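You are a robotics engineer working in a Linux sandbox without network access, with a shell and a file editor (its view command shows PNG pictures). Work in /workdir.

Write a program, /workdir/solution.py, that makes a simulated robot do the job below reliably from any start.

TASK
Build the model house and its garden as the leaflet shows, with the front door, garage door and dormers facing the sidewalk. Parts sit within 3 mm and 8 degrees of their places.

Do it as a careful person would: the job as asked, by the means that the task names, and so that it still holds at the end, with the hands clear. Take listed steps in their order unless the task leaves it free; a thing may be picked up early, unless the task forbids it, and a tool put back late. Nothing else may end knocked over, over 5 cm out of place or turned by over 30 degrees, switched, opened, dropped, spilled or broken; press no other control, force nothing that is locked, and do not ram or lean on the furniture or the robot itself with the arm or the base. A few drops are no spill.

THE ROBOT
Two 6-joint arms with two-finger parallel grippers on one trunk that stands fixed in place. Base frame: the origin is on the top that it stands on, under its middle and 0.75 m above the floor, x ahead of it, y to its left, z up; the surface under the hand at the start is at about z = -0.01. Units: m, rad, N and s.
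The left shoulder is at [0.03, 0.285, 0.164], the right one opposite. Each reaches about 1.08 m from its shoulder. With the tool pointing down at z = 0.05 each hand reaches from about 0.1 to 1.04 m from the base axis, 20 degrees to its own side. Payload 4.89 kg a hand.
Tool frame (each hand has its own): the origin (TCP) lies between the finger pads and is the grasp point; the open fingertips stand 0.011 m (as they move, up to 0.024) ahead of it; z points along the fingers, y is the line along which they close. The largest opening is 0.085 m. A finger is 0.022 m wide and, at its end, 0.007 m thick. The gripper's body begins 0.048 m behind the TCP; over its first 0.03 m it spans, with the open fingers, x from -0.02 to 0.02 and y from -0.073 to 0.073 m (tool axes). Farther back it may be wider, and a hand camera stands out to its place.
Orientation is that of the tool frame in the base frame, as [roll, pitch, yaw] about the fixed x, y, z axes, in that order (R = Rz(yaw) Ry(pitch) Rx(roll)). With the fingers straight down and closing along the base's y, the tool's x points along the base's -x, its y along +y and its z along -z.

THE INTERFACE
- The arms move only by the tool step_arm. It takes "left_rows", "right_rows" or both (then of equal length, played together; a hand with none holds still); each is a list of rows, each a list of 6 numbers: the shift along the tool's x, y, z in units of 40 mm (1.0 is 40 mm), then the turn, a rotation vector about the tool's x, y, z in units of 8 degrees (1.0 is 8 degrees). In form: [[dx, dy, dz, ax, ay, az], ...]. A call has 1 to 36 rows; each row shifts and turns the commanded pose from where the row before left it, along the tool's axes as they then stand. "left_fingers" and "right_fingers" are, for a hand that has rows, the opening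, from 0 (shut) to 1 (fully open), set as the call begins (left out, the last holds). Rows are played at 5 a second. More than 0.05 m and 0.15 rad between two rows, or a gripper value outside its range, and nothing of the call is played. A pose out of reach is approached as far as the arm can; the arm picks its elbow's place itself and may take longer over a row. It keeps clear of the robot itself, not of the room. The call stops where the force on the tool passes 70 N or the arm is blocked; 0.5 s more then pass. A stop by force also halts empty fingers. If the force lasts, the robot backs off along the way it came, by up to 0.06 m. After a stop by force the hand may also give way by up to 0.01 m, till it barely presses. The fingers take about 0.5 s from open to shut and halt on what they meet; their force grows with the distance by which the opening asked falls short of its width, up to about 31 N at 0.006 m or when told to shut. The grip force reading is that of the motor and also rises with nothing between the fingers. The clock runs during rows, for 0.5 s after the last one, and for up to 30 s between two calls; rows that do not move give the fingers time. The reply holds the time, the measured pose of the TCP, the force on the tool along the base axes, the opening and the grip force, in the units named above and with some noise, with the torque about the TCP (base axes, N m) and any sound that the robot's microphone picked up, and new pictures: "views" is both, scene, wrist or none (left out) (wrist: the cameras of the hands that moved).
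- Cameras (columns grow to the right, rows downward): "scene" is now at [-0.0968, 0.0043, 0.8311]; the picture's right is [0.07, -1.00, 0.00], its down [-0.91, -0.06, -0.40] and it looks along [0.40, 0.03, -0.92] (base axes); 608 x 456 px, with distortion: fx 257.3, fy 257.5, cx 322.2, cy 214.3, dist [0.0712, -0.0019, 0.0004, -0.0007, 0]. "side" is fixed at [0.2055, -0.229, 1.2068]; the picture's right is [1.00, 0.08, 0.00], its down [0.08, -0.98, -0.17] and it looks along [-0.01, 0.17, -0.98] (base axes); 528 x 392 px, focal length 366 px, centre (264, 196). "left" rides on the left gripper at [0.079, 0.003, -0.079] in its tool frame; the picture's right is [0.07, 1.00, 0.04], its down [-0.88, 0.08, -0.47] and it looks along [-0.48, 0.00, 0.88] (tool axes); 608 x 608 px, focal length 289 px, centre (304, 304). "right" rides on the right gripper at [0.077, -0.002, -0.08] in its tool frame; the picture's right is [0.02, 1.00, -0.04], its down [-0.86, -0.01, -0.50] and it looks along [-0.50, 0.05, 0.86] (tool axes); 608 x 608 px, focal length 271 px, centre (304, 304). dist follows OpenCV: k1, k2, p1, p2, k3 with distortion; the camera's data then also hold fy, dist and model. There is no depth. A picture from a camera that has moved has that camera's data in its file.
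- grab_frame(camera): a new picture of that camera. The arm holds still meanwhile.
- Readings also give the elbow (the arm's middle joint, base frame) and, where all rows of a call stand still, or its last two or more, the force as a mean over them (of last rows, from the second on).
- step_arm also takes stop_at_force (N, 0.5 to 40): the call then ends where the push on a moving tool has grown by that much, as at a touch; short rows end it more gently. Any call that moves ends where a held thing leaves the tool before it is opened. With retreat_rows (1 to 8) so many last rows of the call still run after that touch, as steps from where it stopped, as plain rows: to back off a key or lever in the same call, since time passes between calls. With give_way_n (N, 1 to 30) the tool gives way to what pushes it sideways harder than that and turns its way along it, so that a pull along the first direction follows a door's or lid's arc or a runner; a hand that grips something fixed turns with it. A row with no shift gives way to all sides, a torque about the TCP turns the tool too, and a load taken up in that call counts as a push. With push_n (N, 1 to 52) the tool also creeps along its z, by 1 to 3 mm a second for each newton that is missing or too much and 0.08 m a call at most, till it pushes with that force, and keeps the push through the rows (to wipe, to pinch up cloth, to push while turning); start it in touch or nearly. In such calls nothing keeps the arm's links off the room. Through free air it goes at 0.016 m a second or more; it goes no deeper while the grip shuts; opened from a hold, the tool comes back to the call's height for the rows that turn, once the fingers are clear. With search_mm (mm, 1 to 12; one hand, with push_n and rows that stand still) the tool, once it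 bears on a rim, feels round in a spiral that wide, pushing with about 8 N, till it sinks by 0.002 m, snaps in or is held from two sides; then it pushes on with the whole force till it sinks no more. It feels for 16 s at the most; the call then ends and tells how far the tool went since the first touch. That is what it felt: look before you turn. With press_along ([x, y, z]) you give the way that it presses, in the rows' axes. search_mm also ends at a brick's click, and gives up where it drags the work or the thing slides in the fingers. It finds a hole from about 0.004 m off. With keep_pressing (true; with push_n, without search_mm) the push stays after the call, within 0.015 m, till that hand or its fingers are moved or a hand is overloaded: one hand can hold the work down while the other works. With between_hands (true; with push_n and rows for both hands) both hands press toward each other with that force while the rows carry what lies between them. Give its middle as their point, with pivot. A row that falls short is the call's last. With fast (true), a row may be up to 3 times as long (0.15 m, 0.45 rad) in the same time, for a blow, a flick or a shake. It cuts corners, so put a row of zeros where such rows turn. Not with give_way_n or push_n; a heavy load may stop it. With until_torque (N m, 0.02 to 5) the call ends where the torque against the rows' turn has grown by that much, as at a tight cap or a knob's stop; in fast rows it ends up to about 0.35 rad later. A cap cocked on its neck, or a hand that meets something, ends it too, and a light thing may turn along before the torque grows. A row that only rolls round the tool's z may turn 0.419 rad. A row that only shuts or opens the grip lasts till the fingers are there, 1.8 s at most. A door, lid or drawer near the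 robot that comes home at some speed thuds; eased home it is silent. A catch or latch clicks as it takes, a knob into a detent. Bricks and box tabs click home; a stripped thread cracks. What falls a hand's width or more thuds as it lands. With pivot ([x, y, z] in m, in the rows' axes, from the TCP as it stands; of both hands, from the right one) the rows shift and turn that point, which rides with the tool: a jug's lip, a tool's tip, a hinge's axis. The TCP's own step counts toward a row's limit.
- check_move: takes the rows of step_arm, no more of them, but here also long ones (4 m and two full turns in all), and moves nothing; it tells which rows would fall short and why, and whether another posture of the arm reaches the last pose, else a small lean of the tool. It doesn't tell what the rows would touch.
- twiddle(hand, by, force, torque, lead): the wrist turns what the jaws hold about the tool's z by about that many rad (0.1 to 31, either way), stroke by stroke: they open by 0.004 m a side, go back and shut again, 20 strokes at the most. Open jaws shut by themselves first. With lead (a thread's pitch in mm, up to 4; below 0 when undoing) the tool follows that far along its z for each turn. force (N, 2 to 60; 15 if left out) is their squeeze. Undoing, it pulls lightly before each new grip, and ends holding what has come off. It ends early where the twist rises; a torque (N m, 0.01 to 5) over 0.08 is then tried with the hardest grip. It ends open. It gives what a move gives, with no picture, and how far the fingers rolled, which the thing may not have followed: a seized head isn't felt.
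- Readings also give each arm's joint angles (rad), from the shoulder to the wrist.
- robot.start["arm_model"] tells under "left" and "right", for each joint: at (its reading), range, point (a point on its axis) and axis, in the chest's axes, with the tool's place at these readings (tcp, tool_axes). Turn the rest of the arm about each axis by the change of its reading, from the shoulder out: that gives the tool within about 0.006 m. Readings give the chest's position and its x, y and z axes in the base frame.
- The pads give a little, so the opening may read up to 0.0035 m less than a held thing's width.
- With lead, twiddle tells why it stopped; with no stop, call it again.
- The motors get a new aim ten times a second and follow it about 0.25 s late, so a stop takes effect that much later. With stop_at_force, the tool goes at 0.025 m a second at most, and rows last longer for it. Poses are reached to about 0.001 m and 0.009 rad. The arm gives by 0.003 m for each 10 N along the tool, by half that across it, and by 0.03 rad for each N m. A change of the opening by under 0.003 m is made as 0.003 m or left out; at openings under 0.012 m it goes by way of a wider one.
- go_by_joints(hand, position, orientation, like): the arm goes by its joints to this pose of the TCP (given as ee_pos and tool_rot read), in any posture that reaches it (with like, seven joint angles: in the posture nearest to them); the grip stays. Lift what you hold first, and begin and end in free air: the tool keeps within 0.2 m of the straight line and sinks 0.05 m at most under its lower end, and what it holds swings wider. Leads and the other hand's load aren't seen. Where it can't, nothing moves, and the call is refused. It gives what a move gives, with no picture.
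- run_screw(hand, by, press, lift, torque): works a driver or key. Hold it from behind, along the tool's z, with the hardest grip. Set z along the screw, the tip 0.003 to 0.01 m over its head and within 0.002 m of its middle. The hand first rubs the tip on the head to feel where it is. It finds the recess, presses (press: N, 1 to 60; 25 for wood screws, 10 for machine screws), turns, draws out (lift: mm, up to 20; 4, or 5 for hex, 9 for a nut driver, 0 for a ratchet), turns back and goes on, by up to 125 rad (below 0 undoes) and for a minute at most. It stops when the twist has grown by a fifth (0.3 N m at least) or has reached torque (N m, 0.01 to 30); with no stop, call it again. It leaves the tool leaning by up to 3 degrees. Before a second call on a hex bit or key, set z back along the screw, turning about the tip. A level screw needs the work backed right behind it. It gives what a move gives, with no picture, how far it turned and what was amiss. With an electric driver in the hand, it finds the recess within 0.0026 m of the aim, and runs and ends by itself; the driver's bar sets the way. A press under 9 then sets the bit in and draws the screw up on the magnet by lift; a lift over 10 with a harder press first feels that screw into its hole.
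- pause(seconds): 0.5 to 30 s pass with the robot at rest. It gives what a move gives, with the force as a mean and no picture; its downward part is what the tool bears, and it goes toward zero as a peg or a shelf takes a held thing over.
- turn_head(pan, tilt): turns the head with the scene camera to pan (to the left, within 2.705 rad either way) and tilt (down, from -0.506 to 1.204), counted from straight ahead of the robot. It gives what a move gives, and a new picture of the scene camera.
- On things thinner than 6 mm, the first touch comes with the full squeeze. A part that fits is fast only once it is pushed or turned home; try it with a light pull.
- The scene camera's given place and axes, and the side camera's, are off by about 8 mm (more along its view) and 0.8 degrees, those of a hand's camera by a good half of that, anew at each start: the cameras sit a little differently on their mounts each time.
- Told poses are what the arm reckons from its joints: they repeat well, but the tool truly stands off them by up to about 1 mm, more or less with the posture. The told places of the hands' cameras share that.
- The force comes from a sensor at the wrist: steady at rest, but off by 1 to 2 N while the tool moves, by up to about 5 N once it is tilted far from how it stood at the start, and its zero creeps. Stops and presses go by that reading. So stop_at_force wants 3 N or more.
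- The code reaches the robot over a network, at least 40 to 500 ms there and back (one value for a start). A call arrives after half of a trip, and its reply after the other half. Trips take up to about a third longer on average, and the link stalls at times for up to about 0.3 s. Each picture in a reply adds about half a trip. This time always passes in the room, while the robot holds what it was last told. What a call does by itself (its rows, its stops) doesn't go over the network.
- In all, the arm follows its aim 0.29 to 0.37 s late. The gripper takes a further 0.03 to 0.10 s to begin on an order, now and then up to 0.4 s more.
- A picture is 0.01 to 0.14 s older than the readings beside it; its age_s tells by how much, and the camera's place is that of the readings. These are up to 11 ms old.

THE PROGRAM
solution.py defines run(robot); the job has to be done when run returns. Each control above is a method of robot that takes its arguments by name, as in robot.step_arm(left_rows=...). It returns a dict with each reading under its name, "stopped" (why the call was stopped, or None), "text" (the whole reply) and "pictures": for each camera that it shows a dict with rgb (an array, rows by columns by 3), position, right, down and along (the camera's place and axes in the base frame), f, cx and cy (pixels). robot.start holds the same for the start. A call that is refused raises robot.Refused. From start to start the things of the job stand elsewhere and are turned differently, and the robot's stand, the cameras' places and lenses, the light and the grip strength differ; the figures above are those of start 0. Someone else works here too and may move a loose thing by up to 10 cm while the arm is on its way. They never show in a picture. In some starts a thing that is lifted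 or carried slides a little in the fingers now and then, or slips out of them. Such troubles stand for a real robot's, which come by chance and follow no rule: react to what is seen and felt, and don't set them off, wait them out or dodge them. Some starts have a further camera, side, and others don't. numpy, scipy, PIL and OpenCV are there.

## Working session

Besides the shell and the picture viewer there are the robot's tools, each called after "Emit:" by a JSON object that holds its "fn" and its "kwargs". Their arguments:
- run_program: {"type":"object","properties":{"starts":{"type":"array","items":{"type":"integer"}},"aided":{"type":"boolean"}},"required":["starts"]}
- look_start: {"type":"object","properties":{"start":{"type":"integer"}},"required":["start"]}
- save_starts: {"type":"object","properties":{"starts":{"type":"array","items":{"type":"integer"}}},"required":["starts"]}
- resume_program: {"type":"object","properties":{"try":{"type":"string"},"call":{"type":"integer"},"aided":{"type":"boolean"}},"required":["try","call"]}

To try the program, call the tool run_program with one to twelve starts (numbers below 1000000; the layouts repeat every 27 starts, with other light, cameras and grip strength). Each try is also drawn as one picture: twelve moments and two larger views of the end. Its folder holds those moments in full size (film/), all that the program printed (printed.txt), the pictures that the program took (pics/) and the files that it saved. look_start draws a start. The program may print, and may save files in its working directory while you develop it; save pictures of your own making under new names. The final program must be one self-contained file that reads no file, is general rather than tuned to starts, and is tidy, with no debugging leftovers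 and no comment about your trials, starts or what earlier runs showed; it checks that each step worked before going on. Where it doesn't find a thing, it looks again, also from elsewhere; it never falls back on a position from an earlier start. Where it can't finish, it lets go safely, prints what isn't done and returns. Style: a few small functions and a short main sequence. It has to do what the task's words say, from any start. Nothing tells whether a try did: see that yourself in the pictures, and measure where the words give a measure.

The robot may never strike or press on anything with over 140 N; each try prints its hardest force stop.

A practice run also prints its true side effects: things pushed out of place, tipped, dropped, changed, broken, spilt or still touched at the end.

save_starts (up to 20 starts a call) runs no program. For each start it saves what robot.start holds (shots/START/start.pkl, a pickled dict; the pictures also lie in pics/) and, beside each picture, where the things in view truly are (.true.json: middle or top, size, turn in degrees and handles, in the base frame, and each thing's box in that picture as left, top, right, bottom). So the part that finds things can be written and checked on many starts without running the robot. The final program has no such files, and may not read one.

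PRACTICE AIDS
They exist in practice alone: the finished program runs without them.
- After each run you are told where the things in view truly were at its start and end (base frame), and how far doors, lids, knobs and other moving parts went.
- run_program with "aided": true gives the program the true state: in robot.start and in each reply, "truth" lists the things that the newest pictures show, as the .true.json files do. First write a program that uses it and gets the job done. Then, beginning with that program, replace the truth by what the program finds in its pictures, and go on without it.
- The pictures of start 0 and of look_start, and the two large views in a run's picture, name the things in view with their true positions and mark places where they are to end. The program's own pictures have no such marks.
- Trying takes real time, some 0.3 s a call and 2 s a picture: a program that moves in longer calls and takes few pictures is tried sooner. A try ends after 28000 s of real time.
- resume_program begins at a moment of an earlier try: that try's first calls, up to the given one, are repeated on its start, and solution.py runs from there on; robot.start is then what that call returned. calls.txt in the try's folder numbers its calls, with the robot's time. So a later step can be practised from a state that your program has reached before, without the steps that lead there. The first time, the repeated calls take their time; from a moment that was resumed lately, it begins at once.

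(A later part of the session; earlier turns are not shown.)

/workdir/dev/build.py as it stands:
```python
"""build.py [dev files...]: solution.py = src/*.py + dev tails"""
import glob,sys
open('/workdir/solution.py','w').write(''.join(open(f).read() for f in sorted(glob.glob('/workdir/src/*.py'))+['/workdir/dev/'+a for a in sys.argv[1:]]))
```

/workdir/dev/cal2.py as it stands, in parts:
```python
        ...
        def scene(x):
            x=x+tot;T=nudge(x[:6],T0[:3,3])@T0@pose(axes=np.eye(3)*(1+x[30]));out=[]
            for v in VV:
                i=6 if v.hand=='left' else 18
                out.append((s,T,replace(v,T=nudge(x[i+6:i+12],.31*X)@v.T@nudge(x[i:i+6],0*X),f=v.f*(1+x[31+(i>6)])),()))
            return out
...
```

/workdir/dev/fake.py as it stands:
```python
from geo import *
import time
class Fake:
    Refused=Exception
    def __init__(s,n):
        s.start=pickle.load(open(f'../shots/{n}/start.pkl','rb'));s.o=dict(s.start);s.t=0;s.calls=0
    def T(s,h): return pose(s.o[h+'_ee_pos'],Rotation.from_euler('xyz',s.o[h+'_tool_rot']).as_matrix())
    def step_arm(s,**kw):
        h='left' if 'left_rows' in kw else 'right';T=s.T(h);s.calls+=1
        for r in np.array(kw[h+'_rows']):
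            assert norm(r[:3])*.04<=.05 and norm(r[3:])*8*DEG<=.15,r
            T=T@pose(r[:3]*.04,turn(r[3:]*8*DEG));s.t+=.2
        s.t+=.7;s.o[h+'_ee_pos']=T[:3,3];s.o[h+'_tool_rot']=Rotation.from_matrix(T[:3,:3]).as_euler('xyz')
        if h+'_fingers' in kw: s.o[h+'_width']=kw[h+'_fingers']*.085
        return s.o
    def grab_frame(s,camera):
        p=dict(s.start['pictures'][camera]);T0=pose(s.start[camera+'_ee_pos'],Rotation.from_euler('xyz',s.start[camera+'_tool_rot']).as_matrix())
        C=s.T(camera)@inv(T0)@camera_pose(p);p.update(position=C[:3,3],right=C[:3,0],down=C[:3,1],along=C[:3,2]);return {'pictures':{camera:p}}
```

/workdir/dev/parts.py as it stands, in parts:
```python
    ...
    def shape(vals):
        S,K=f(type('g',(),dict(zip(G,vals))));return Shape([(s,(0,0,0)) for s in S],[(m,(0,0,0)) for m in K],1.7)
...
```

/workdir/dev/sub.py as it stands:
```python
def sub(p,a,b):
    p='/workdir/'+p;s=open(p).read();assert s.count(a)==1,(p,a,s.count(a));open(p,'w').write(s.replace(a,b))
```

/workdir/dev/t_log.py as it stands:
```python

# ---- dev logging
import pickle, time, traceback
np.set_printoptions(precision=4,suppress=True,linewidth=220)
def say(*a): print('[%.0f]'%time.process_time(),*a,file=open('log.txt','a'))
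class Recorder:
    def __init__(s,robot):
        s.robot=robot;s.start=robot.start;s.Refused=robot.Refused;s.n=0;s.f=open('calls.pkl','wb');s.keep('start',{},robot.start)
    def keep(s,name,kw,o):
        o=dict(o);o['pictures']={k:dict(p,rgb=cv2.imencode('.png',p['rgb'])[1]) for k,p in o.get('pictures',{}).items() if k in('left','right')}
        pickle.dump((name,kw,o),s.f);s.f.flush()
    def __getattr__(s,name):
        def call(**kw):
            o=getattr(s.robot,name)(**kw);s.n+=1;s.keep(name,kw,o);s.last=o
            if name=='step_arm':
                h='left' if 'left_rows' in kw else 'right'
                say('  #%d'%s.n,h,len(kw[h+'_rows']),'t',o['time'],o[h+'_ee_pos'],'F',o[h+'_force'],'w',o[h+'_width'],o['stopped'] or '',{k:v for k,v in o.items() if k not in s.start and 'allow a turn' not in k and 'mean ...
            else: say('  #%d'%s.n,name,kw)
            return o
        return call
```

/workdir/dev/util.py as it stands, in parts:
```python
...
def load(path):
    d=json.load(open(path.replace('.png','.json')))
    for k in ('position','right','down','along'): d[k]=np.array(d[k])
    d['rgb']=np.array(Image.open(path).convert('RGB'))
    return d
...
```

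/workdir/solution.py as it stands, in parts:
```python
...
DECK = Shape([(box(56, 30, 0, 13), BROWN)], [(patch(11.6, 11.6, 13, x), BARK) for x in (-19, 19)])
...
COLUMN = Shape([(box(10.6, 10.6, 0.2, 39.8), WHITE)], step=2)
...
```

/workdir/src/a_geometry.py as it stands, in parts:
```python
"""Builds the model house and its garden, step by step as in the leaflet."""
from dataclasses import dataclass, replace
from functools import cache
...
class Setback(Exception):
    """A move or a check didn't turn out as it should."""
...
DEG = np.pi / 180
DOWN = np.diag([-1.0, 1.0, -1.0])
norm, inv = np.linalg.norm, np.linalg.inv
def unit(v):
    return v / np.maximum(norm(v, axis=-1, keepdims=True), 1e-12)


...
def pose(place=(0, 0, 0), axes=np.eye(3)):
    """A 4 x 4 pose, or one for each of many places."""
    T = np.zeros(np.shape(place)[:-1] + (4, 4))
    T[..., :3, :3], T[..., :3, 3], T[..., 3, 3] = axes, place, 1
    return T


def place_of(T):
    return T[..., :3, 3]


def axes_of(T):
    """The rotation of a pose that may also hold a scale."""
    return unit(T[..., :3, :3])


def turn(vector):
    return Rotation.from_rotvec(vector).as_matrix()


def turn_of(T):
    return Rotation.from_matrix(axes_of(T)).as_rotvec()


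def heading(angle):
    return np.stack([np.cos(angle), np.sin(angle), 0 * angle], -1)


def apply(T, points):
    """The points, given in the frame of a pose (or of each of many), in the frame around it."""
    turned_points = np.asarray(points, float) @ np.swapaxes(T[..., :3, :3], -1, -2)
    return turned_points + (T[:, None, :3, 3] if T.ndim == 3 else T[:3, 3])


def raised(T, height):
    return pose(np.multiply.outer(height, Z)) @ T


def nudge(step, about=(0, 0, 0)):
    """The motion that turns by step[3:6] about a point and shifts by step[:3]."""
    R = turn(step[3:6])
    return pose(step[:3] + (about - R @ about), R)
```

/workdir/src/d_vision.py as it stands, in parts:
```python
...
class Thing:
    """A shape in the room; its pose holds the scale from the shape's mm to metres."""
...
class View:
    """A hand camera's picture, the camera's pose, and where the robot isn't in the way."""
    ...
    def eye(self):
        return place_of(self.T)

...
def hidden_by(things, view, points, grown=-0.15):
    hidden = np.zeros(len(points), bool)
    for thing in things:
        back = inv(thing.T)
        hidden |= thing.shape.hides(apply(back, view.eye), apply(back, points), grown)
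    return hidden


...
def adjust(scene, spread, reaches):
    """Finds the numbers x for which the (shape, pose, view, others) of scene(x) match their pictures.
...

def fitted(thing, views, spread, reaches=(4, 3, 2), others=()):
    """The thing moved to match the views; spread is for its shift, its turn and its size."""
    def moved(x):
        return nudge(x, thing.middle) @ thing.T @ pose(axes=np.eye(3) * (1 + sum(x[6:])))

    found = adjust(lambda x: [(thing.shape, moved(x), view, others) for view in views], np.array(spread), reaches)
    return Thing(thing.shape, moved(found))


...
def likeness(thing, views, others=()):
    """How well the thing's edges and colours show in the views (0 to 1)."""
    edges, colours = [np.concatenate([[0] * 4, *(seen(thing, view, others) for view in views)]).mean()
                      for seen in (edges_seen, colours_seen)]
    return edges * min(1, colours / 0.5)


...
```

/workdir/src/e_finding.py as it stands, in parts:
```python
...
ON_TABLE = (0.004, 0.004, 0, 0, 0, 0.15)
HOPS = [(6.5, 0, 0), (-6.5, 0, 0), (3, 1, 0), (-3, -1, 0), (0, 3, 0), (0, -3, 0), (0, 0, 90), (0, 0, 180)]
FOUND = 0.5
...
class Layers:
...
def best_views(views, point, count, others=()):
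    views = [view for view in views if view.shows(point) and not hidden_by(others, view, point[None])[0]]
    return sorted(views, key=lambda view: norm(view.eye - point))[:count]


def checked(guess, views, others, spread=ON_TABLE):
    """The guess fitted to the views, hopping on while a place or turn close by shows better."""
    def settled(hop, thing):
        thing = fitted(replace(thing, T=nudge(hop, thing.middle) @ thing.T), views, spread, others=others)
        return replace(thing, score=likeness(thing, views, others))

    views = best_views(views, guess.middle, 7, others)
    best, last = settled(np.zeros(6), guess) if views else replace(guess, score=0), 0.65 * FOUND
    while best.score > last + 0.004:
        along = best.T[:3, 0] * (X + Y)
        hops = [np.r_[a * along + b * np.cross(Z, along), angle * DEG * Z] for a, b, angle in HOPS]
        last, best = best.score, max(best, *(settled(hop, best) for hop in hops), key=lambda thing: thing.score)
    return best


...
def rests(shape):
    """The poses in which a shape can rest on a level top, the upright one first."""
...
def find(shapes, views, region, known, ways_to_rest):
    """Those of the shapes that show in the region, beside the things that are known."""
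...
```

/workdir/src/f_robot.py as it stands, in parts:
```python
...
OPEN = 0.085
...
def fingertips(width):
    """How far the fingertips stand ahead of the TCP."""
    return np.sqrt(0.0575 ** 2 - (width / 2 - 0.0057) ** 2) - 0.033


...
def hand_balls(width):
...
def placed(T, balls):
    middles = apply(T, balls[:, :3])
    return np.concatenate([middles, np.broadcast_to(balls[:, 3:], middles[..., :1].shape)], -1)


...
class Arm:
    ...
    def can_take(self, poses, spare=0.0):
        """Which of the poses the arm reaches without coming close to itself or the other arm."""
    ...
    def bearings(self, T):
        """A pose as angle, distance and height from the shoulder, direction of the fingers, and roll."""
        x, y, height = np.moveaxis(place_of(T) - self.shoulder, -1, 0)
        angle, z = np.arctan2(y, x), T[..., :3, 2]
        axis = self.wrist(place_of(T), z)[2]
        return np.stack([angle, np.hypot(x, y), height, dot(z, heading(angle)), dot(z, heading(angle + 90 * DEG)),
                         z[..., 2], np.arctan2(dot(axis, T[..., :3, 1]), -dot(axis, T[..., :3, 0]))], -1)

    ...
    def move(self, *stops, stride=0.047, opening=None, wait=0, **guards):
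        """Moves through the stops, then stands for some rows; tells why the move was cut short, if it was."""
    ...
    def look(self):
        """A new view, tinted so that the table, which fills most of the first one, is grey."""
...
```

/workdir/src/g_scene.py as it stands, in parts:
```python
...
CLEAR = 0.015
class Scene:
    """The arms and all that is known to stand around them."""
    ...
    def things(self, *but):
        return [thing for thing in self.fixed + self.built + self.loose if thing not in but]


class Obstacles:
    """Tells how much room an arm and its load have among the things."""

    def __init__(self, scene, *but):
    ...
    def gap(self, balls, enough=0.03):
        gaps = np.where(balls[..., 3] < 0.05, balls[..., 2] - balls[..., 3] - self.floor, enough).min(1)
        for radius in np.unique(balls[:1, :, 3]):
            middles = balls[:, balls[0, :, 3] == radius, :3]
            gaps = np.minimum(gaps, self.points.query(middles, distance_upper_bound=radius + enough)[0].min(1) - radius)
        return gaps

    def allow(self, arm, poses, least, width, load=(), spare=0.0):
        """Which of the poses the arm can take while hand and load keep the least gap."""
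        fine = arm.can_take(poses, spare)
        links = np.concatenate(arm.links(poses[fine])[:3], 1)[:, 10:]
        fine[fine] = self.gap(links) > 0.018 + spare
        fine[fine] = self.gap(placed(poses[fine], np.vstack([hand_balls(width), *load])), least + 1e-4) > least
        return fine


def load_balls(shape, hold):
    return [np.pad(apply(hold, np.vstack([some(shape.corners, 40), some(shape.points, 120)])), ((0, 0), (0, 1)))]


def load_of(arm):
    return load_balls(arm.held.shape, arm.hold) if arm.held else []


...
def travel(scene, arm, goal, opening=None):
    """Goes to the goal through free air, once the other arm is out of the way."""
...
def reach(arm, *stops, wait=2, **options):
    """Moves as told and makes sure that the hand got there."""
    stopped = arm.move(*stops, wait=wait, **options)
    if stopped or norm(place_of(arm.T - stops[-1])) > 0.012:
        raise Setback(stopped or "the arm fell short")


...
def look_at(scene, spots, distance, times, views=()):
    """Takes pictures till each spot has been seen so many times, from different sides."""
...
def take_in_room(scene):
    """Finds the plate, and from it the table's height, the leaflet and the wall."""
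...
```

View /workdir/view/a.png

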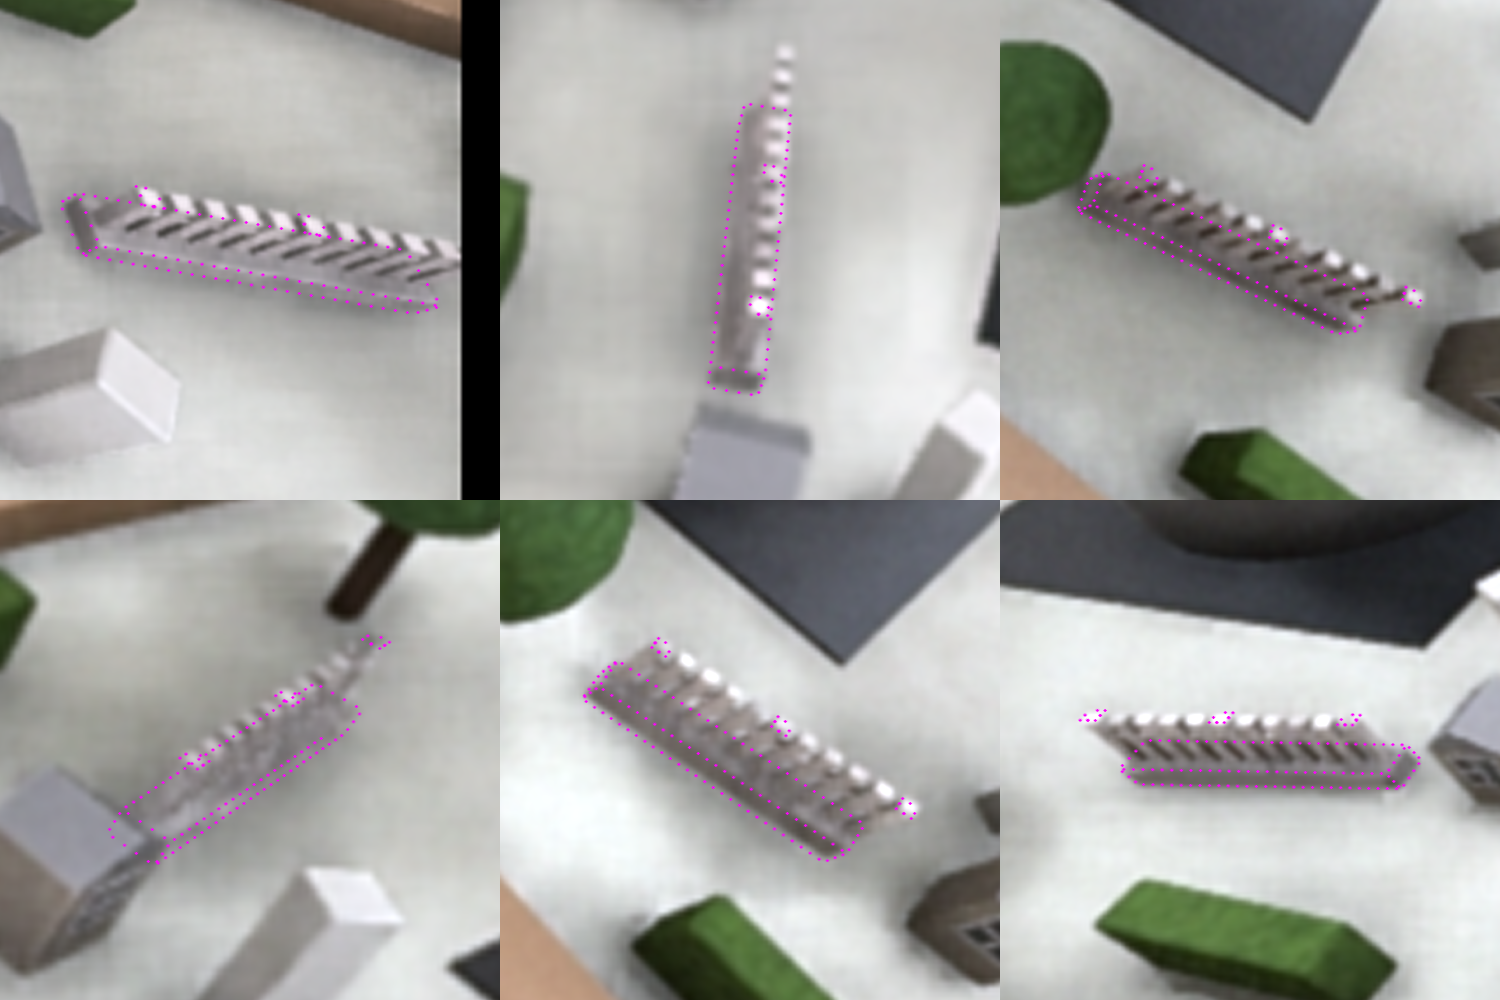

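```bash
cd /workdir/dev
python3 - <<'E'
from sub import sub
sub('src/d_vision.py','''reaches=(4, 3, 2), others=()):
    """The thing moved to match the views; spread is for its shift, its turn and its size."""
    def moved(x):
        return nudge(x, thing.middle) @ thing.T @ pose(axes=np.eye(3) * (1 + sum(x[6:])))

    found = adjust(lambda x: [(thing.shape, moved(x), view, others) for view in views], np.array(spread), reaches)
    return Thing(thing.shape, moved(found))
''','''reaches=(4, 3, 2), others=(), axes=np.eye(3)):
    """The thing moved to match the views; spread is for its shift and turn in these axes, and its size."""
    def moved(x):
        motion = nudge(np.r_[axes @ x[:3], axes @ x[3:6]], thing.middle)
        return motion @ thing.T @ pose(axes=np.eye(3) * (1 + sum(x[6:])))

    def sights(x):
        T = moved(x)
        return [(thing.shape, T, view, others) for view in views]

    found = Thing(thing.shape, moved(adjust(sights, np.array(spread), reaches)))
    return replace(found, score=likeness(found, views, others))
''')
sub('src/e_finding.py','''def checked(guess, views, others, spread=ON_TABLE):''','''def checked(guess, views, others, hops=SHIFTS + TURNS, spread=ON_TABLE):''')
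sub('src/e_finding.py','''    def settled(hop, thing):
        thing = fitted(replace(thing, T=nudge(hop, thing.middle) @ thing.T), views, spread, others=others)
        return replace(thing, score=likeness(thing, views, others))
''','''    def settled(thing, along=0, across=0, angle=0):
        x = thing.T[:3, 0] * (X + Y)
        hop = nudge(np.r_[along * x + across * np.cross(Z, x), angle * DEG * Z], thing.middle)
        return fitted(replace(thing, T=hop @ thing.T), views, spread, others=others)
''')
sub('src/e_finding.py','settled(np.zeros(6), guess)','settled(guess)')
sub('src/e_finding.py','''        along = best.T[:3, 0] * (X + Y)
        hops = [np.r_[a * along + b * np.cross(Z, along), angle * DEG * Z] for a, b, angle in HOPS]
''','')
sub('src/e_finding.py','settled(hop, best) for','settled(best, *hop) for')
sub('src/e_finding.py','HOPS = [(6.5, 0, 0), (-6.5, 0, 0), (3, 1, 0), (-3, -1, 0), (0, 3, 0), (0, -3, 0), (0, 0, 90), (0, 0, 180)]','SHIFTS, TURNS = [(6.5, 0), (-6.5, 0), (3, 1), (-3, -1), (0, 3), (0, -3)], [(0, 0, 90), (0, 0, 180)]')
sub('src/g_scene.py','''        fine = arm.can_take(poses, spare)
        links = np.concatenate(arm.links(poses[fine])[:3], 1)[:, 10:]
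        fine[fine] = self.gap(links) > 0.018 + spare
        fine[fine] = self.gap(placed(poses[fine], np.vstack([hand_balls(width), *load])), least + 1e-4) > least
        return fine
''','''        fine = self.gap(placed(poses, np.vstack([hand_balls(width), *load])), least + 1e-4) > least
        if fine.any():
            fine[fine] = arm.can_take(poses[fine], spare)
            fine[fine] = self.gap(np.concatenate(arm.links(poses[fine])[:3], 1)[:, 10:]) > 0.018 + spare
        return fine
''')
sub('src/g_scene.py','''if thing not in but]
''','''if thing not in but]

    def missing(self):
        kit = Counter([RACK, *(step.shape for step in STEPS)])
        return list((kit - Counter(thing.shape for thing in self.things())).elements())
''')
sub('src/a_geometry.py','from dataclasses','from collections import Counter\nfrom dataclasses')
E
cat >> ../src/g_scene.py <<'E'


def take_stock(scene, spots, distance, views=()):
    """Looks over a stretch of the table and brings the list of loose things up to date."""
    scene.unknown = 0.1
    views = look_at(scene, spots, distance, 3, views)
    for thing in list(scene.loose):
        if len(best_views(views, thing.middle, 3, scene.things(thing))) > 1:
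            if checked(thing, views, scene.things(thing), hops=[]).score < 0.8 * FOUND:
                scene.loose.remove(thing)
    region, size = spots * (X + Y) + scene.table * Z, pose(axes=np.eye(3) * scene.scale)
    for ways in (1, 9):
        if scene.missing():
            scene.loose += find(scene.missing(), views, region, scene.things(), lambda shape: size @ rests(shape)[:ways])
    scene.unknown = 0
E
cat > ../src/h_handling.py <<'E'


# -------------------------------------------------------------- choosing a grip

TIGHT, TO_TAKE, TO_LET_GO = 0.0015, 0.012, 0.006


@dataclass
class Grip:
    """A part's pose in the tool's frame, the width between the fingers, and how poor a grip that is."""
    hold: np.ndarray
    width: float
    cost: float


@cache
def grips_on(shape, scale):
    """The grips in which both pads bear flat on the shape, the firm, upright and central ones first."""
    grips, top = [], shape.corners[:, 2].max()
    for yaw, tilt in product(range(0, 360 // min(len(shape.turns), 4), 90), range(-165, 181, 15)):
        axes = turn(yaw * DEG * Z) @ turn(tilt * DEG * Y) @ DOWN
        skin, flat = shape.skin @ axes * scale, abs(shape.outward @ axes[:, 1]) > 0.97
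        for aside, height in product((0, -6, 6, -12, 12, -22, 22, -35, 35), np.arange(2.5, top, 2.5)):
            tips = (aside * heading(yaw * DEG) + height * Z) @ axes * scale
            between = (abs(skin[:, 0] - tips[0]) < 0.011) & (abs(skin[:, 2] - tips[2] + 0.016) < 0.016)
            width = round(2 * abs(skin[between, 1]).max(initial=0), 4)
            touched = skin[between & flat & (abs(skin[:, 1]) > width / 2 - 0.0005)]
            if len(touched) > 12 and width < OPEN - TO_LET_GO:
                area, middle = 12e6 * np.sqrt(abs(np.linalg.det(np.cov(touched[:, ::2].T)))), touched.mean(0)
                cost = 60 / (area + 1) + (tilt / 60) ** 2 + 30 * norm(axes[:2] @ middle) + 50 * abs(middle - tips)[0]
                grips.append(Grip(pose(fingertips(width) * Z - tips, axes.T * scale), width, cost))
    return sorted(grips, key=lambda grip: grip.cost)


def backed(T, distance):
    """The pose drawn back upward, square to the line along which the fingers close."""
    return pose(np.multiply.outer(distance, unit(Z - T[2, 1] * T[:3, 1]))) @ T


def headroom(obstacles, arm, T, width, load=(), least=0.0):
    """How far the hand has to back off from a pose to be in free air; zero if it can't."""
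    distances = np.arange(0.005, 0.17, 0.005)
    free = obstacles.allow(arm, backed(T, distances), CLEAR, width, load)
    way = backed(T, distances[:free.argmax() + 1])
    return distances[free.argmax()] * (free.any() and obstacles.allow(arm, way, least, width).all())


def within_reach(arm, places, grip, checks):
    """Those of a part's places at which the arm can hold it with this grip."""
    places = places[(places @ inv(grip.hold))[:, 2, 2] < -0.45]
    for obstacles, wider in checks:
        if len(places):
            width = min(grip.width + wider, OPEN)
            places = places[obstacles.allow(arm, places @ inv(grip.hold), TIGHT, width, spare=0.004)]
    return places


def awkwardness(scene, arm, T):
    """Grows with the wrist's roll and with a view past the fingertips that is blocked."""
    view = View(None, T @ arm.mount, None, None, None)
    return abs(arm.bearings(T)[6]) ** 2 + 10 * hidden_by(scene.built, view, apply(T, [0.02 * Z])).sum()


def plan_carry(scene, part, places):
    """An arm and a grip that take the part to one of the places, and the part's pose at both ends."""
    with_part, without_part = Obstacles(scene), Obstacles(scene, part)
    ends = [(part.T @ part.shape.turns, with_part, TO_TAKE), (places, without_part, TO_LET_GO)]
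    arms = sorted(scene.arms, key=lambda arm: abs(norm((part.middle - arm.shoulder)[:2]) - 0.45))
    for grip, arm in product(grips_on(part.shape, scene.scale), arms):
        chosen = []
        for options, obstacles, wider in ends[::-1]:
            options = within_reach(arm, options, grip, [(without_part, 0), (obstacles, wider)])
            for T in sorted(options, key=lambda T: awkwardness(scene, arm, T @ inv(grip.hold))):
                hand = T @ inv(grip.hold)
                if (headroom(obstacles, arm, hand, min(grip.width + wider, OPEN), least=TIGHT)
                        and headroom(without_part, arm, hand, grip.width, load_balls(part.shape, grip.hold))):
                    chosen.insert(0, T)
                    break
            else:
                break
        else:
            return arm, grip, *chosen
    return None


# --------------------------------------------------------------- handling parts

GRIPPED, STEADY, SLID = (0.001, 0.001, 0.0002, 0.002, 0.002, 0.02), (0.0002,) * 3 + (0.003,) * 3, (0.005, 0.0003, 0.005, 0.01, 0.15, 0.01)


def pick_up(scene, arm, part, grip):
    opening, others = min(grip.width + TO_TAKE, OPEN), scene.things(part)
    height = headroom(Obstacles(scene), arm, part.T @ inv(grip.hold), opening)
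    travel(scene, arm, backed(part.T @ inv(grip.hold), height), opening)
    seen = checked(part, [arm.look()], others, SHIFTS)
    say("hover", seen.score, (seen.middle - part.middle) * 1e3)
    if seen.score < 0.8 * FOUND:
        raise Setback("it is no longer where it was")
    part.T = seen.T
    goal = part.T @ inv(grip.hold)
    reach(arm, backed(goal, height - 0.004), goal, stride=0.004, stop_at_force=6, wait=0)
    reach(arm, arm.T, opening=0)
    if abs(arm.width - grip.width) > 0.0025:
        raise Setback("the fingers didn't close on it as they should")
    seen = fitted(part, [arm.look()], GRIPPED, others=others)
    say("gripped", seen.score, (seen.middle - part.middle) @ axes_of(arm.T) * 1e3, arm.width, grip.width)
    arm.held, arm.hold = part, inv(arm.T) @ seen.T
    rise(scene, arm)


def rise(scene, arm):
    height = headroom(Obstacles(scene, arm.held), arm, arm.T, arm.width, load_of(arm), -1)
    reach(arm, backed(arm.T, height or 0.05), stride=0.012, wait=0)


def measure_hold(scene, arm, view):
    """Sees how the held part sits in the fingers now."""
    held = replace(arm.held, T=arm.T @ arm.hold)
    steady, slid = (fitted(held, [view], spread, reaches, scene.built, axes_of(arm.T))
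                    for spread, reaches in ((STEADY, (3, 2)), (SLID, (16, 12, 8, 6, 4, 3, 2))))
    say("hold", *[(round(t.score, 2), (t.middle - held.middle) @ axes_of(arm.T) * 1e3, turn_of(t.T @ inv(held.T)) @ axes_of(arm.T) / DEG) for t in (steady, slid)])
    arm.held.T = (slid if slid.score > steady.score + 0.05 else steady).T
    arm.hold = inv(arm.T) @ arm.held.T


def seeming_shift(scene, bearer, view):
    """How far the built things of a kind seem to be off their places in a view."""
    middle = np.mean([thing.middle for thing in scene.built if thing.shape is bearer], 0)

    def shift(x, shape):
        return nudge(x[:6], view.eye) @ nudge(x[6:] * (shape is bearer), middle)

    def sights(x):
        return [(thing.shape, shift(x, thing.shape) @ thing.T, view, scene.things(thing)) for thing in scene.built]

    spread = np.array([*[0.0007] * 3, *[0.002] * 3, 0.0004, 0.0004, 0, 0, 0, 0.006])
    x = adjust(sights, spread, (4, 3, 2, 1.5))
    say("seat", x * 1e3)
    return shift(x, bearer)


def put_in(scene, arm, step, seat):
    """Brings the held part over its seat and lowers it in."""
    goal, rim = seat @ inv(arm.hold), step.depth * scene.scale
    height = headroom(Obstacles(scene, arm.held), arm, goal, arm.width, load_of(arm), -1)
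    travel(scene, arm, raised(goal, height))
    reach(arm, raised(goal, height - 0.005), stride=0.003, stop_at_force=6)
    for attempt in range(4):
        view = arm.look()
        measure_hold(scene, arm, view)
        goal = seeming_shift(scene, step.bearer, view) @ seat @ inv(arm.hold)
        height = place_of(arm.T - goal)[2]
        say("aim", place_of(goal - arm.T) * 1e3, turn_of(goal @ inv(arm.T)) / DEG)
        if not arm.move(raised(goal, height), raised(goal, rim + 0.002), stride=0.003, stop_at_force=5):
            arm.move(raised(goal, -0.012), stride=0.001, stop_at_force=5)
        left = place_of(arm.T - goal)[2]
        say("TOUCH", step.name, "left", round(left / scene.scale, 2), "off", place_of(arm.T - goal) * 1e3, arm.force)
        if left < rim - 0.0025:
            return left
        reach(arm, raised(arm.T, 0.009), raised(arm.T, 0.005), stride=0.003)
    raise Setback("it doesn't go in")


def let_go(scene, arm):
    arm.held = None
    reach(arm, arm.T, opening=arm.width + TO_LET_GO)
    rise(scene, arm)
E
sed -i 's/max(best, \*(settled(best, \*hop) for hop in hops), key/max([best, *(settled(best, *hop) for hop in hops)], key/' ../src/e_finding.py
cat > plans.py <<'E'
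from rec import *
from fake import Fake
def scene_of(k):
    f=Fake(k);sc=Scene(f);d=pickle.load(open(f'scene{k}.pkl','rb'))
    sc.fixed,sc.built,sc.loose=[[Thing(getattr(core,n),T) for n,T in g] for g in d['things']]
    sc.table,sc.scale,sc.top,sc.unknown=d['table'],d['scale'],d['top'],0
    return f,sc
if __name__=='__main__':
  for k in map(int,sys.argv[1:]):
    f,sc=scene_of(k)
    for st in STEPS:
        part=[t for t in sc.loose if t.shape is st.shape][0];seat=sc.built[0].T@pose(st.seat)
        t0=time.time();G=grips_on(part.shape,sc.scale);t1=time.time();p=plan_carry(sc,part,seat@part.shape.turns);t2=time.time()
        if p:
            arm,g,a,b=p;H=inv(seat)@b@inv(g.hold);tip=apply(H,fingertips(g.width)*Z)
            print(st.name.ljust(17),arm.name[0],len(G),[i for i,x in enumerate(G) if x is g][0],'%.2f w%.1f'%(g.cost,g.width*1e3),'tip',tip.round(1),'x',axes_of(H)[:,0].round(2),'z',axes_of(H)[:,2].round(2),'%.1f %.1f'%(t1-t0,t2-t1))
        else: print(st.name,'NONE',t2-t1)
        sc.loose.remove(part);part.T=seat;sc.built.append(part)
E
python3 plans.py 5 1
```

```text
porch deck        r 1588 6 0.45 w29.9 tip [ 0.  -0.   7.5] x [ 1. -0.  0.] z [ 0.  0. -1.] 0.1 0.1
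ground floor      l 7406 6 0.10 w53.9 tip [ 0. -0. 10.] x [-1.  0.  0.] z [ 0.  0. -1.] 0.8 0.1
garage            r 11032 0 0.09 w53.9 tip [0.  0.  2.5] x [-1.  0.  0.] z [ 0.  0. -1.] 0.7 0.1
garage roof       l 2866 3 0.22 w59.8 tip [ 0.  0. 10.] x [-0. -1.  0.] z [ 0.  0. -1.] 0.2 0.1
left column       l 1664 3 0.19 w10.6 tip [ 0.  0. 10.] x [-0. -1.  0.] z [ 0.  0. -1.] 0.1 0.2
right column      r 1664 3 0.19 w10.6 tip [ 0.  0. 10.] x [-0. -1.  0.] z [ 0.  0. -1.] 0.0 0.1
porch roof        l 1896 1 0.22 w29.9 tip [ 0. -0.  5.] x [-1.  0.  0.] z [ 0.  0. -1.] 0.1 0.1
upper floor       l 3051 6 0.20 w53.9 tip [ 0.  -0.  17.5] x [-1.  0.  0.] z [ 0.  0. -1.] 0.3 0.1
main roof         r 3420 1 0.46 w58.9 tip [ 0.  -0.   2.5] x [ 1. -0.  0.] z [ 0.  0. -1.] 0.5 0.2
chimney           r 1522 121 1.78 w13.6 tip [ 0.   6.  17.5] x [ 0.    0.71 -0.71] z [-0.   -0.71 -0.71] 0.1 0.3
left dormer       l 3068 546 1.33 w21.9 tip [ 0.  -6.  17.5] x [-0.   -0.87 -0.5 ] z [ 0.    0.5  -0.87] 0.2 0.6
right dormer      r 3068 546 1.33 w21.9 tip [-0.  -6.  17.5] x [-0.   -0.87 -0.5 ] z [ 0.    0.5  -0.87] 0.0 0.6
hedge             l 2298 2 0.22 w13.6 tip [0.  0.  7.5] x [-1.  0.  0.] z [ 0.  0. -1.] 0.1 0.1
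fence             l 2170 0 0.24 w3.4 tip [0.  0.  7.5] x [-1.  0.  0.] z [ 0.  0. -1.] 0.2 0.1
cypress           r 1549 8 0.74 w21.8 tip [ 5.8  1.6 17.5] x [-0.93 -0.25 -0.26] z [ 0.25  0.07 -0.97] 0.2 0.3
left round tree   r 1002 0 0.72 w35.6 tip [ 0.   0.  17.5] x [ 0.26 -0.97  0.  ] z [ 0.  0. -1.] 0.2 0.2
right round tree  r 1002 0 0.72 w35.6 tip [ 0.   0.  17.5] x [ 0.26 -0.97  0.  ] z [ 0.  0. -1.] 0.0 0.1
porch deck        r 1592 6 0.46 w29.5 tip [-0.   0.   7.5] x [ 1. -0.  0.] z [ 0.  0. -1.] 0.1 0.1
ground floor      r 7410 7 0.10 w53.2 tip [-0.  0. 10.] x [ 1. -0.  0.] z [ 0.  0. -1.] 0.9 0.2
garage            l 11052 6 0.10 w53.2 tip [-0.  0.  5.] x [-1. -0.  0.] z [ 0.  0. -1.] 0.7 0.3
garage roof       r 2870 3 0.22 w59.1 tip [-0.  0. 10.] x [-0. -1.  0.] z [ 0.  0. -1.] 0.2 0.2
left column       r 1672 3 0.20 w10.4 tip [-0.  0. 10.] x [-0. -1.  0.] z [ 0.  0. -1.] 0.1 0.1
right column      r 1672 3 0.20 w10.4 tip [ 0.  0. 10.] x [-0. -1.  0.] z [ 0.  0. -1.] 0.0 0.1
porch roof        r 1900 1 0.22 w29.5 tip [-0.  0.  5.] x [ 1. -0.  0.] z [ 0.  0. -1.] 0.1 0.1
upper floor       l 3051 6 0.21 w53.2 tip [-0.   0.  17.5] x [-1. -0.  0.] z [ 0.  0. -1.] 0.3 0.1
main roof         l 3432 0 0.48 w58.1 tip [-0.   0.   2.5] x [-1. -0.  0.] z [ 0.  0. -1.] 0.5 0.1
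chimney           r 1539 110 1.79 w13.4 tip [-0.   6.  17.5] x [ 0.    0.71 -0.71] z [-0.   -0.71 -0.71] 0.1 0.2
left dormer       r 3084 552 1.35 w21.7 tip [-0.  -6.  17.5] x [-0.   -0.87 -0.5 ] z [ 0.    0.5  -0.87] 0.2 0.6
right dormer      r 3084 552 1.35 w21.7 tip [-0.  -6.  17.5] x [-0.   -0.87 -0.5 ] z [ 0.    0.5  -0.87] 0.0 0.6
hedge             l 2310 2 0.21 w13.4 tip [0.  0.  7.5] x [-1. -0.  0.] z [ 0.  0. -1.] 0.1 0.2
fence             l 2176 0 0.25 w3.3 tip [0.  0.  7.5] x [-1. -0.  0.] z [ 0.  0. -1.] 0.2 0.1
cypress           r 1571 5 0.73 w21.5 tip [-0.  0. 30.] x [0.97 0.26 0.  ] z [ 0.  0. -1.] 0.2 0.2
left round tree   r 1036 0 0.73 w35.2 tip [ 0.   0.  17.5] x [ 0.26 -0.97  0.  ] z [ 0.  0. -1.] 0.2 0.1
right round tree  r 1036 0 0.73 w35.2 tip [ 0.   0.  17.5] x [ 0.26 -0.97  0.  ] z [ 0.  0. -1.] 0.0 0.1
```

```bash
cd /workdir/dev; python3 - <<'E'
import pickle
for run,sc in(('005_start0',1.0557),('006_start16',1.0818)):
  for p in pickle.load(open(f'../runs/{run}/log.pkl','rb')):
    if p['tag'].endswith('held'): h=p['hand'];print(p['tag'],round(p['obs'][h+'_width']*1e3/sc,1),p['obs'][h+'_ee_pos'][2],end=' | ')
E
```

```text
model hedge:held 14.0 0.2194 | model cypress:held 22.0 0.2193 | round model tree:held 36.0 0.2203 | porch column:held 11.0 0.2205 | garage roof:held 0.0 0.2201 | brick garage:held 53.8 0.2199 | chimney:held 15.5 0.2195 | dormer:held 22.0 0.2189 | main roof:held 0.0 0.2199 | upper floor:held 54.2 0.2198 | brick ground floor:held 53.9 0.2188 | garage roof:held 58.1 0.2197 | porch deck:held 30.0 0.2203 | porch roof:held 30.0 0.2196 | picket fence:held 3.0 0.2187 | 
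```

```bash
cd /workdir/dev; python3 - <<'E'
from sub import sub
sub('src/h_handling.py','''                cost = 60 / (area + 1) + (tilt / 60) ** 2 + 30 * norm(axes[:2] @ middle) + 50 * abs(middle - tips)[0]
''','''                off_pad = abs(middle - tips + 0.009 * Z) @ (50, 0, 20)
                cost = 50 / (area + 30) + (tilt / 50) ** 2 + 30 * norm(axes[:2] @ middle) + off_pad
''')
E
python3 plans.py 8 26 | cut -c1-130
cat > t_depth.py <<'E'
def run(robot):
    robot=Recorder(robot);scene=Scene(robot)
    take_in_room(scene)
    take_stock(scene,scene.top,.28,scene.views)
    say('scale',scene.scale,'table',scene.table,len(scene.missing()),[round(t.score,2) for t in scene.loose])
    dz={}
    for step in STEPS:
        say('=====',step.name)
        try:
            part=[t for t in scene.loose if t.shape is step.shape][0]
            base=dz.get(step.bearer,0) if step.bearer in (DECK,COLUMN) else 0
            seat=scene.built[0].T@pose(step.seat+base*Z)
            arm,grip,part.T,seat=plan_carry(scene,part,seat@part.shape.turns)
            robot.keep('state',dict(step=step.name,part=part.T,seat=seat,things=[[([k for k,v in globals().items() if v is t.shape][0],t.T) for t in g] for g in (scene.fixed,scene.built,scene.loose)],lens=[a.lens for a in scene.arms],white=[a.white for a in scene.arms],table=scene.table,scale=scene.scale,top=scene.top),{})
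            pick_up(scene,arm,part,grip)
            left=put_in(scene,arm,step,seat)
            dz[step.shape]=base+left/scene.scale
            print(step.name,round(step.seat[2]+dz[step.shape],1),end='; ')
            let_go(scene,arm)
            part.T=raised(seat,left);scene.loose.remove(part);scene.built.append(part)
            arm.move(arm.T);arm.look()
        except Exception as e:
            say(traceback.format_exc());print('FAIL',step.name,e);return
E
python3 build.py t_log.py t_depth.py
```

```text
porch deck        l 1584 4 0.43 w30.5 tip [0.  0.  7.5] x [-1. -0.  0.] z [ 0.  0. -1.] 0.1 0.2
ground floor      r 7398 376 0.70 w55.0 tip [12.  -0.  22.5] x [-0.97 -0.    0.26] z [-0.26 -0.   -0.97] 0.9 29.7
garage            l 11000 0 0.11 w55.0 tip [ 0.  0. 15.] x [-1. -0.  0.] z [ 0.  0. -1.] 0.7 0.1
garage roof       l 2842 3 0.21 w61.1 tip [ 0.  0. 10.] x [-0. -1.  0.] z [ 0.  0. -1.] 0.2 0.1
left column       r 1620 0 0.21 w10.8 tip [ 0.   0.  17.5] x [-0. -1.  0.] z [ 0.  0. -1.] 0.1 0.1
right column      r 1620 0 0.21 w10.8 tip [ 0.   0.  17.5] x [-0. -1.  0.] z [ 0.  0. -1.] 0.0 0.1
porch roof        l 1876 1 0.22 w30.5 tip [0. 0. 5.] x [-1. -0.  0.] z [ 0.  0. -1.] 0.1 0.1
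upper floor       l 3051 5 0.18 w55.0 tip [ 0.  -0.  17.5] x [-1. -0.  0.] z [ 0.  0. -1.] 0.3 0.1
main roof         l 3368 0 0.46 w60.1 tip [ 0.  -0.   2.5] x [-1. -0.  0.] z [ 0.  0. -1.] 0.5 0.1
chimney           r 1470 17 0.98 w16.3 tip [-0.   0.  27.5] x [ 1. -0.  0.] z [ 0.  0. -1.] 0.1 0.1
left dormer       l 3048 403 1.17 w22.4 tip [ -0.  -12.   17.5] x [0. 1. 0.] z [ 0.  0. -1.] 0.2 0.5
right dormer      r 3048 403 1.17 w22.4 tip [ -0.  -12.   17.5] x [0. 1. 0.] z [ 0.  0. -1.] 0.0 0.5
hedge             r 2266 3 0.21 w13.8 tip [ 0.  -0.   7.5] x [ 1. -0.  0.] z [ 0.  0. -1.] 0.2 0.1
fence             r 2162 0 0.20 w3.5 tip [0.  0.  7.5] x [ 1. -0.  0.] z [ 0.  0. -1.] 0.2 0.1
cypress           r 1523 2 0.49 w22.2 tip [ 0.  -0.  32.5] x [0.97 0.26 0.  ] z [ 0.  0. -1.] 0.2 0.1
left round tree   r 984 0 0.45 w36.3 tip [ 0.  0. 35.] x [0.97 0.26 0.  ] z [ 0.  0. -1.] 0.2 0.1
right round tree  r 984 0 0.45 w36.3 tip [ 0.  0. 35.] x [ 0.71 -0.71  0.  ] z [ 0.  0. -1.] 0.0 0.1
porch deck        l 1558 4 0.43 w32.2 tip [0.  0.  7.5] x [-1. -0.  0.] z [ 0.  0. -1.] 0.1 0.1
ground floor      r 7394 0 0.11 w58.0 tip [ 0.   0.  22.5] x [-1. -0.  0.] z [ 0.  0. -1.] 0.8 0.1
garage            l 10908 2 0.13 w58.0 tip [ 0.  0. 15.] x [-1. -0.  0.] z [ 0.  0. -1.] 0.7 0.1
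garage roof       l 2788 3 0.19 w64.4 tip [ 0.  0. 10.] x [-0. -1.  0.] z [ 0.  0. -1.] 0.2 0.1
left column       l 1510 0 0.21 w11.4 tip [ 0.   0.  17.5] x [-0. -1.  0.] z [ 0.  0. -1.] 0.1 0.1
right column      l 1510 0 0.21 w11.4 tip [ 0.   0.  17.5] x [-0. -1.  0.] z [ 0.  0. -1.] 0.0 0.1
porch roof        r 1844 12 0.41 w32.2 tip [0.  0.  7.5] x [ 0.97 -0.    0.26] z [ 0.26 -0.   -0.97] 0.1 0.4
upper floor       l 3039 3 0.15 w58.0 tip [ 0.   0.  17.5] x [-1. -0.  0.] z [ 0.  0. -1.] 0.3 0.1
main roof         r 3236 0 0.43 w63.3 tip [0.  0.  2.5] x [-1. -0.  0.] z [ 0.  0. -1.] 0.5 0.2
chimney           r 1402 26 0.93 w17.2 tip [ 0.   0.  27.5] x [ 1. -0.  0.] z [ 0.  0. -1.] 0.1 0.2
left dormer       r 2986 371 1.10 w23.6 tip [-0. -6. 20.] x [-0.   -0.97 -0.26] z [ 0.    0.26 -0.97] 0.2 0.4
right dormer      l 2986 371 1.10 w23.6 tip [ 0. -6. 20.] x [-0.   -0.97 -0.26] z [ 0.    0.26 -0.97] 0.0 0.5
hedge             l 2218 3 0.20 w14.6 tip [0.  0.  7.5] x [-1. -0.  0.] z [ 0.  0. -1.] 0.2 0.2
fence             l 2126 0 0.18 w3.6 tip [0.  0.  7.5] x [-1. -0.  0.] z [ 0.  0. -1.] 0.2 0.1
cypress           l 1321 4 0.51 w23.4 tip [-0.  0. 35.] x [-0.97 -0.26  0.  ] z [ 0.  0. -1.] 0.2 0.1
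left round tree   r 937 0 0.42 w38.3 tip [ 0.   0.  37.5] x [0.97 0.26 0.  ] z [ 0.  0. -1.] 0.2 0.1
right round tree  l 937 0 0.42 w38.3 tip [ 0.   0.  37.5] x [-0.87 -0.5   0.  ] z [ 0.  0. -1.] 0.0 0.2
```

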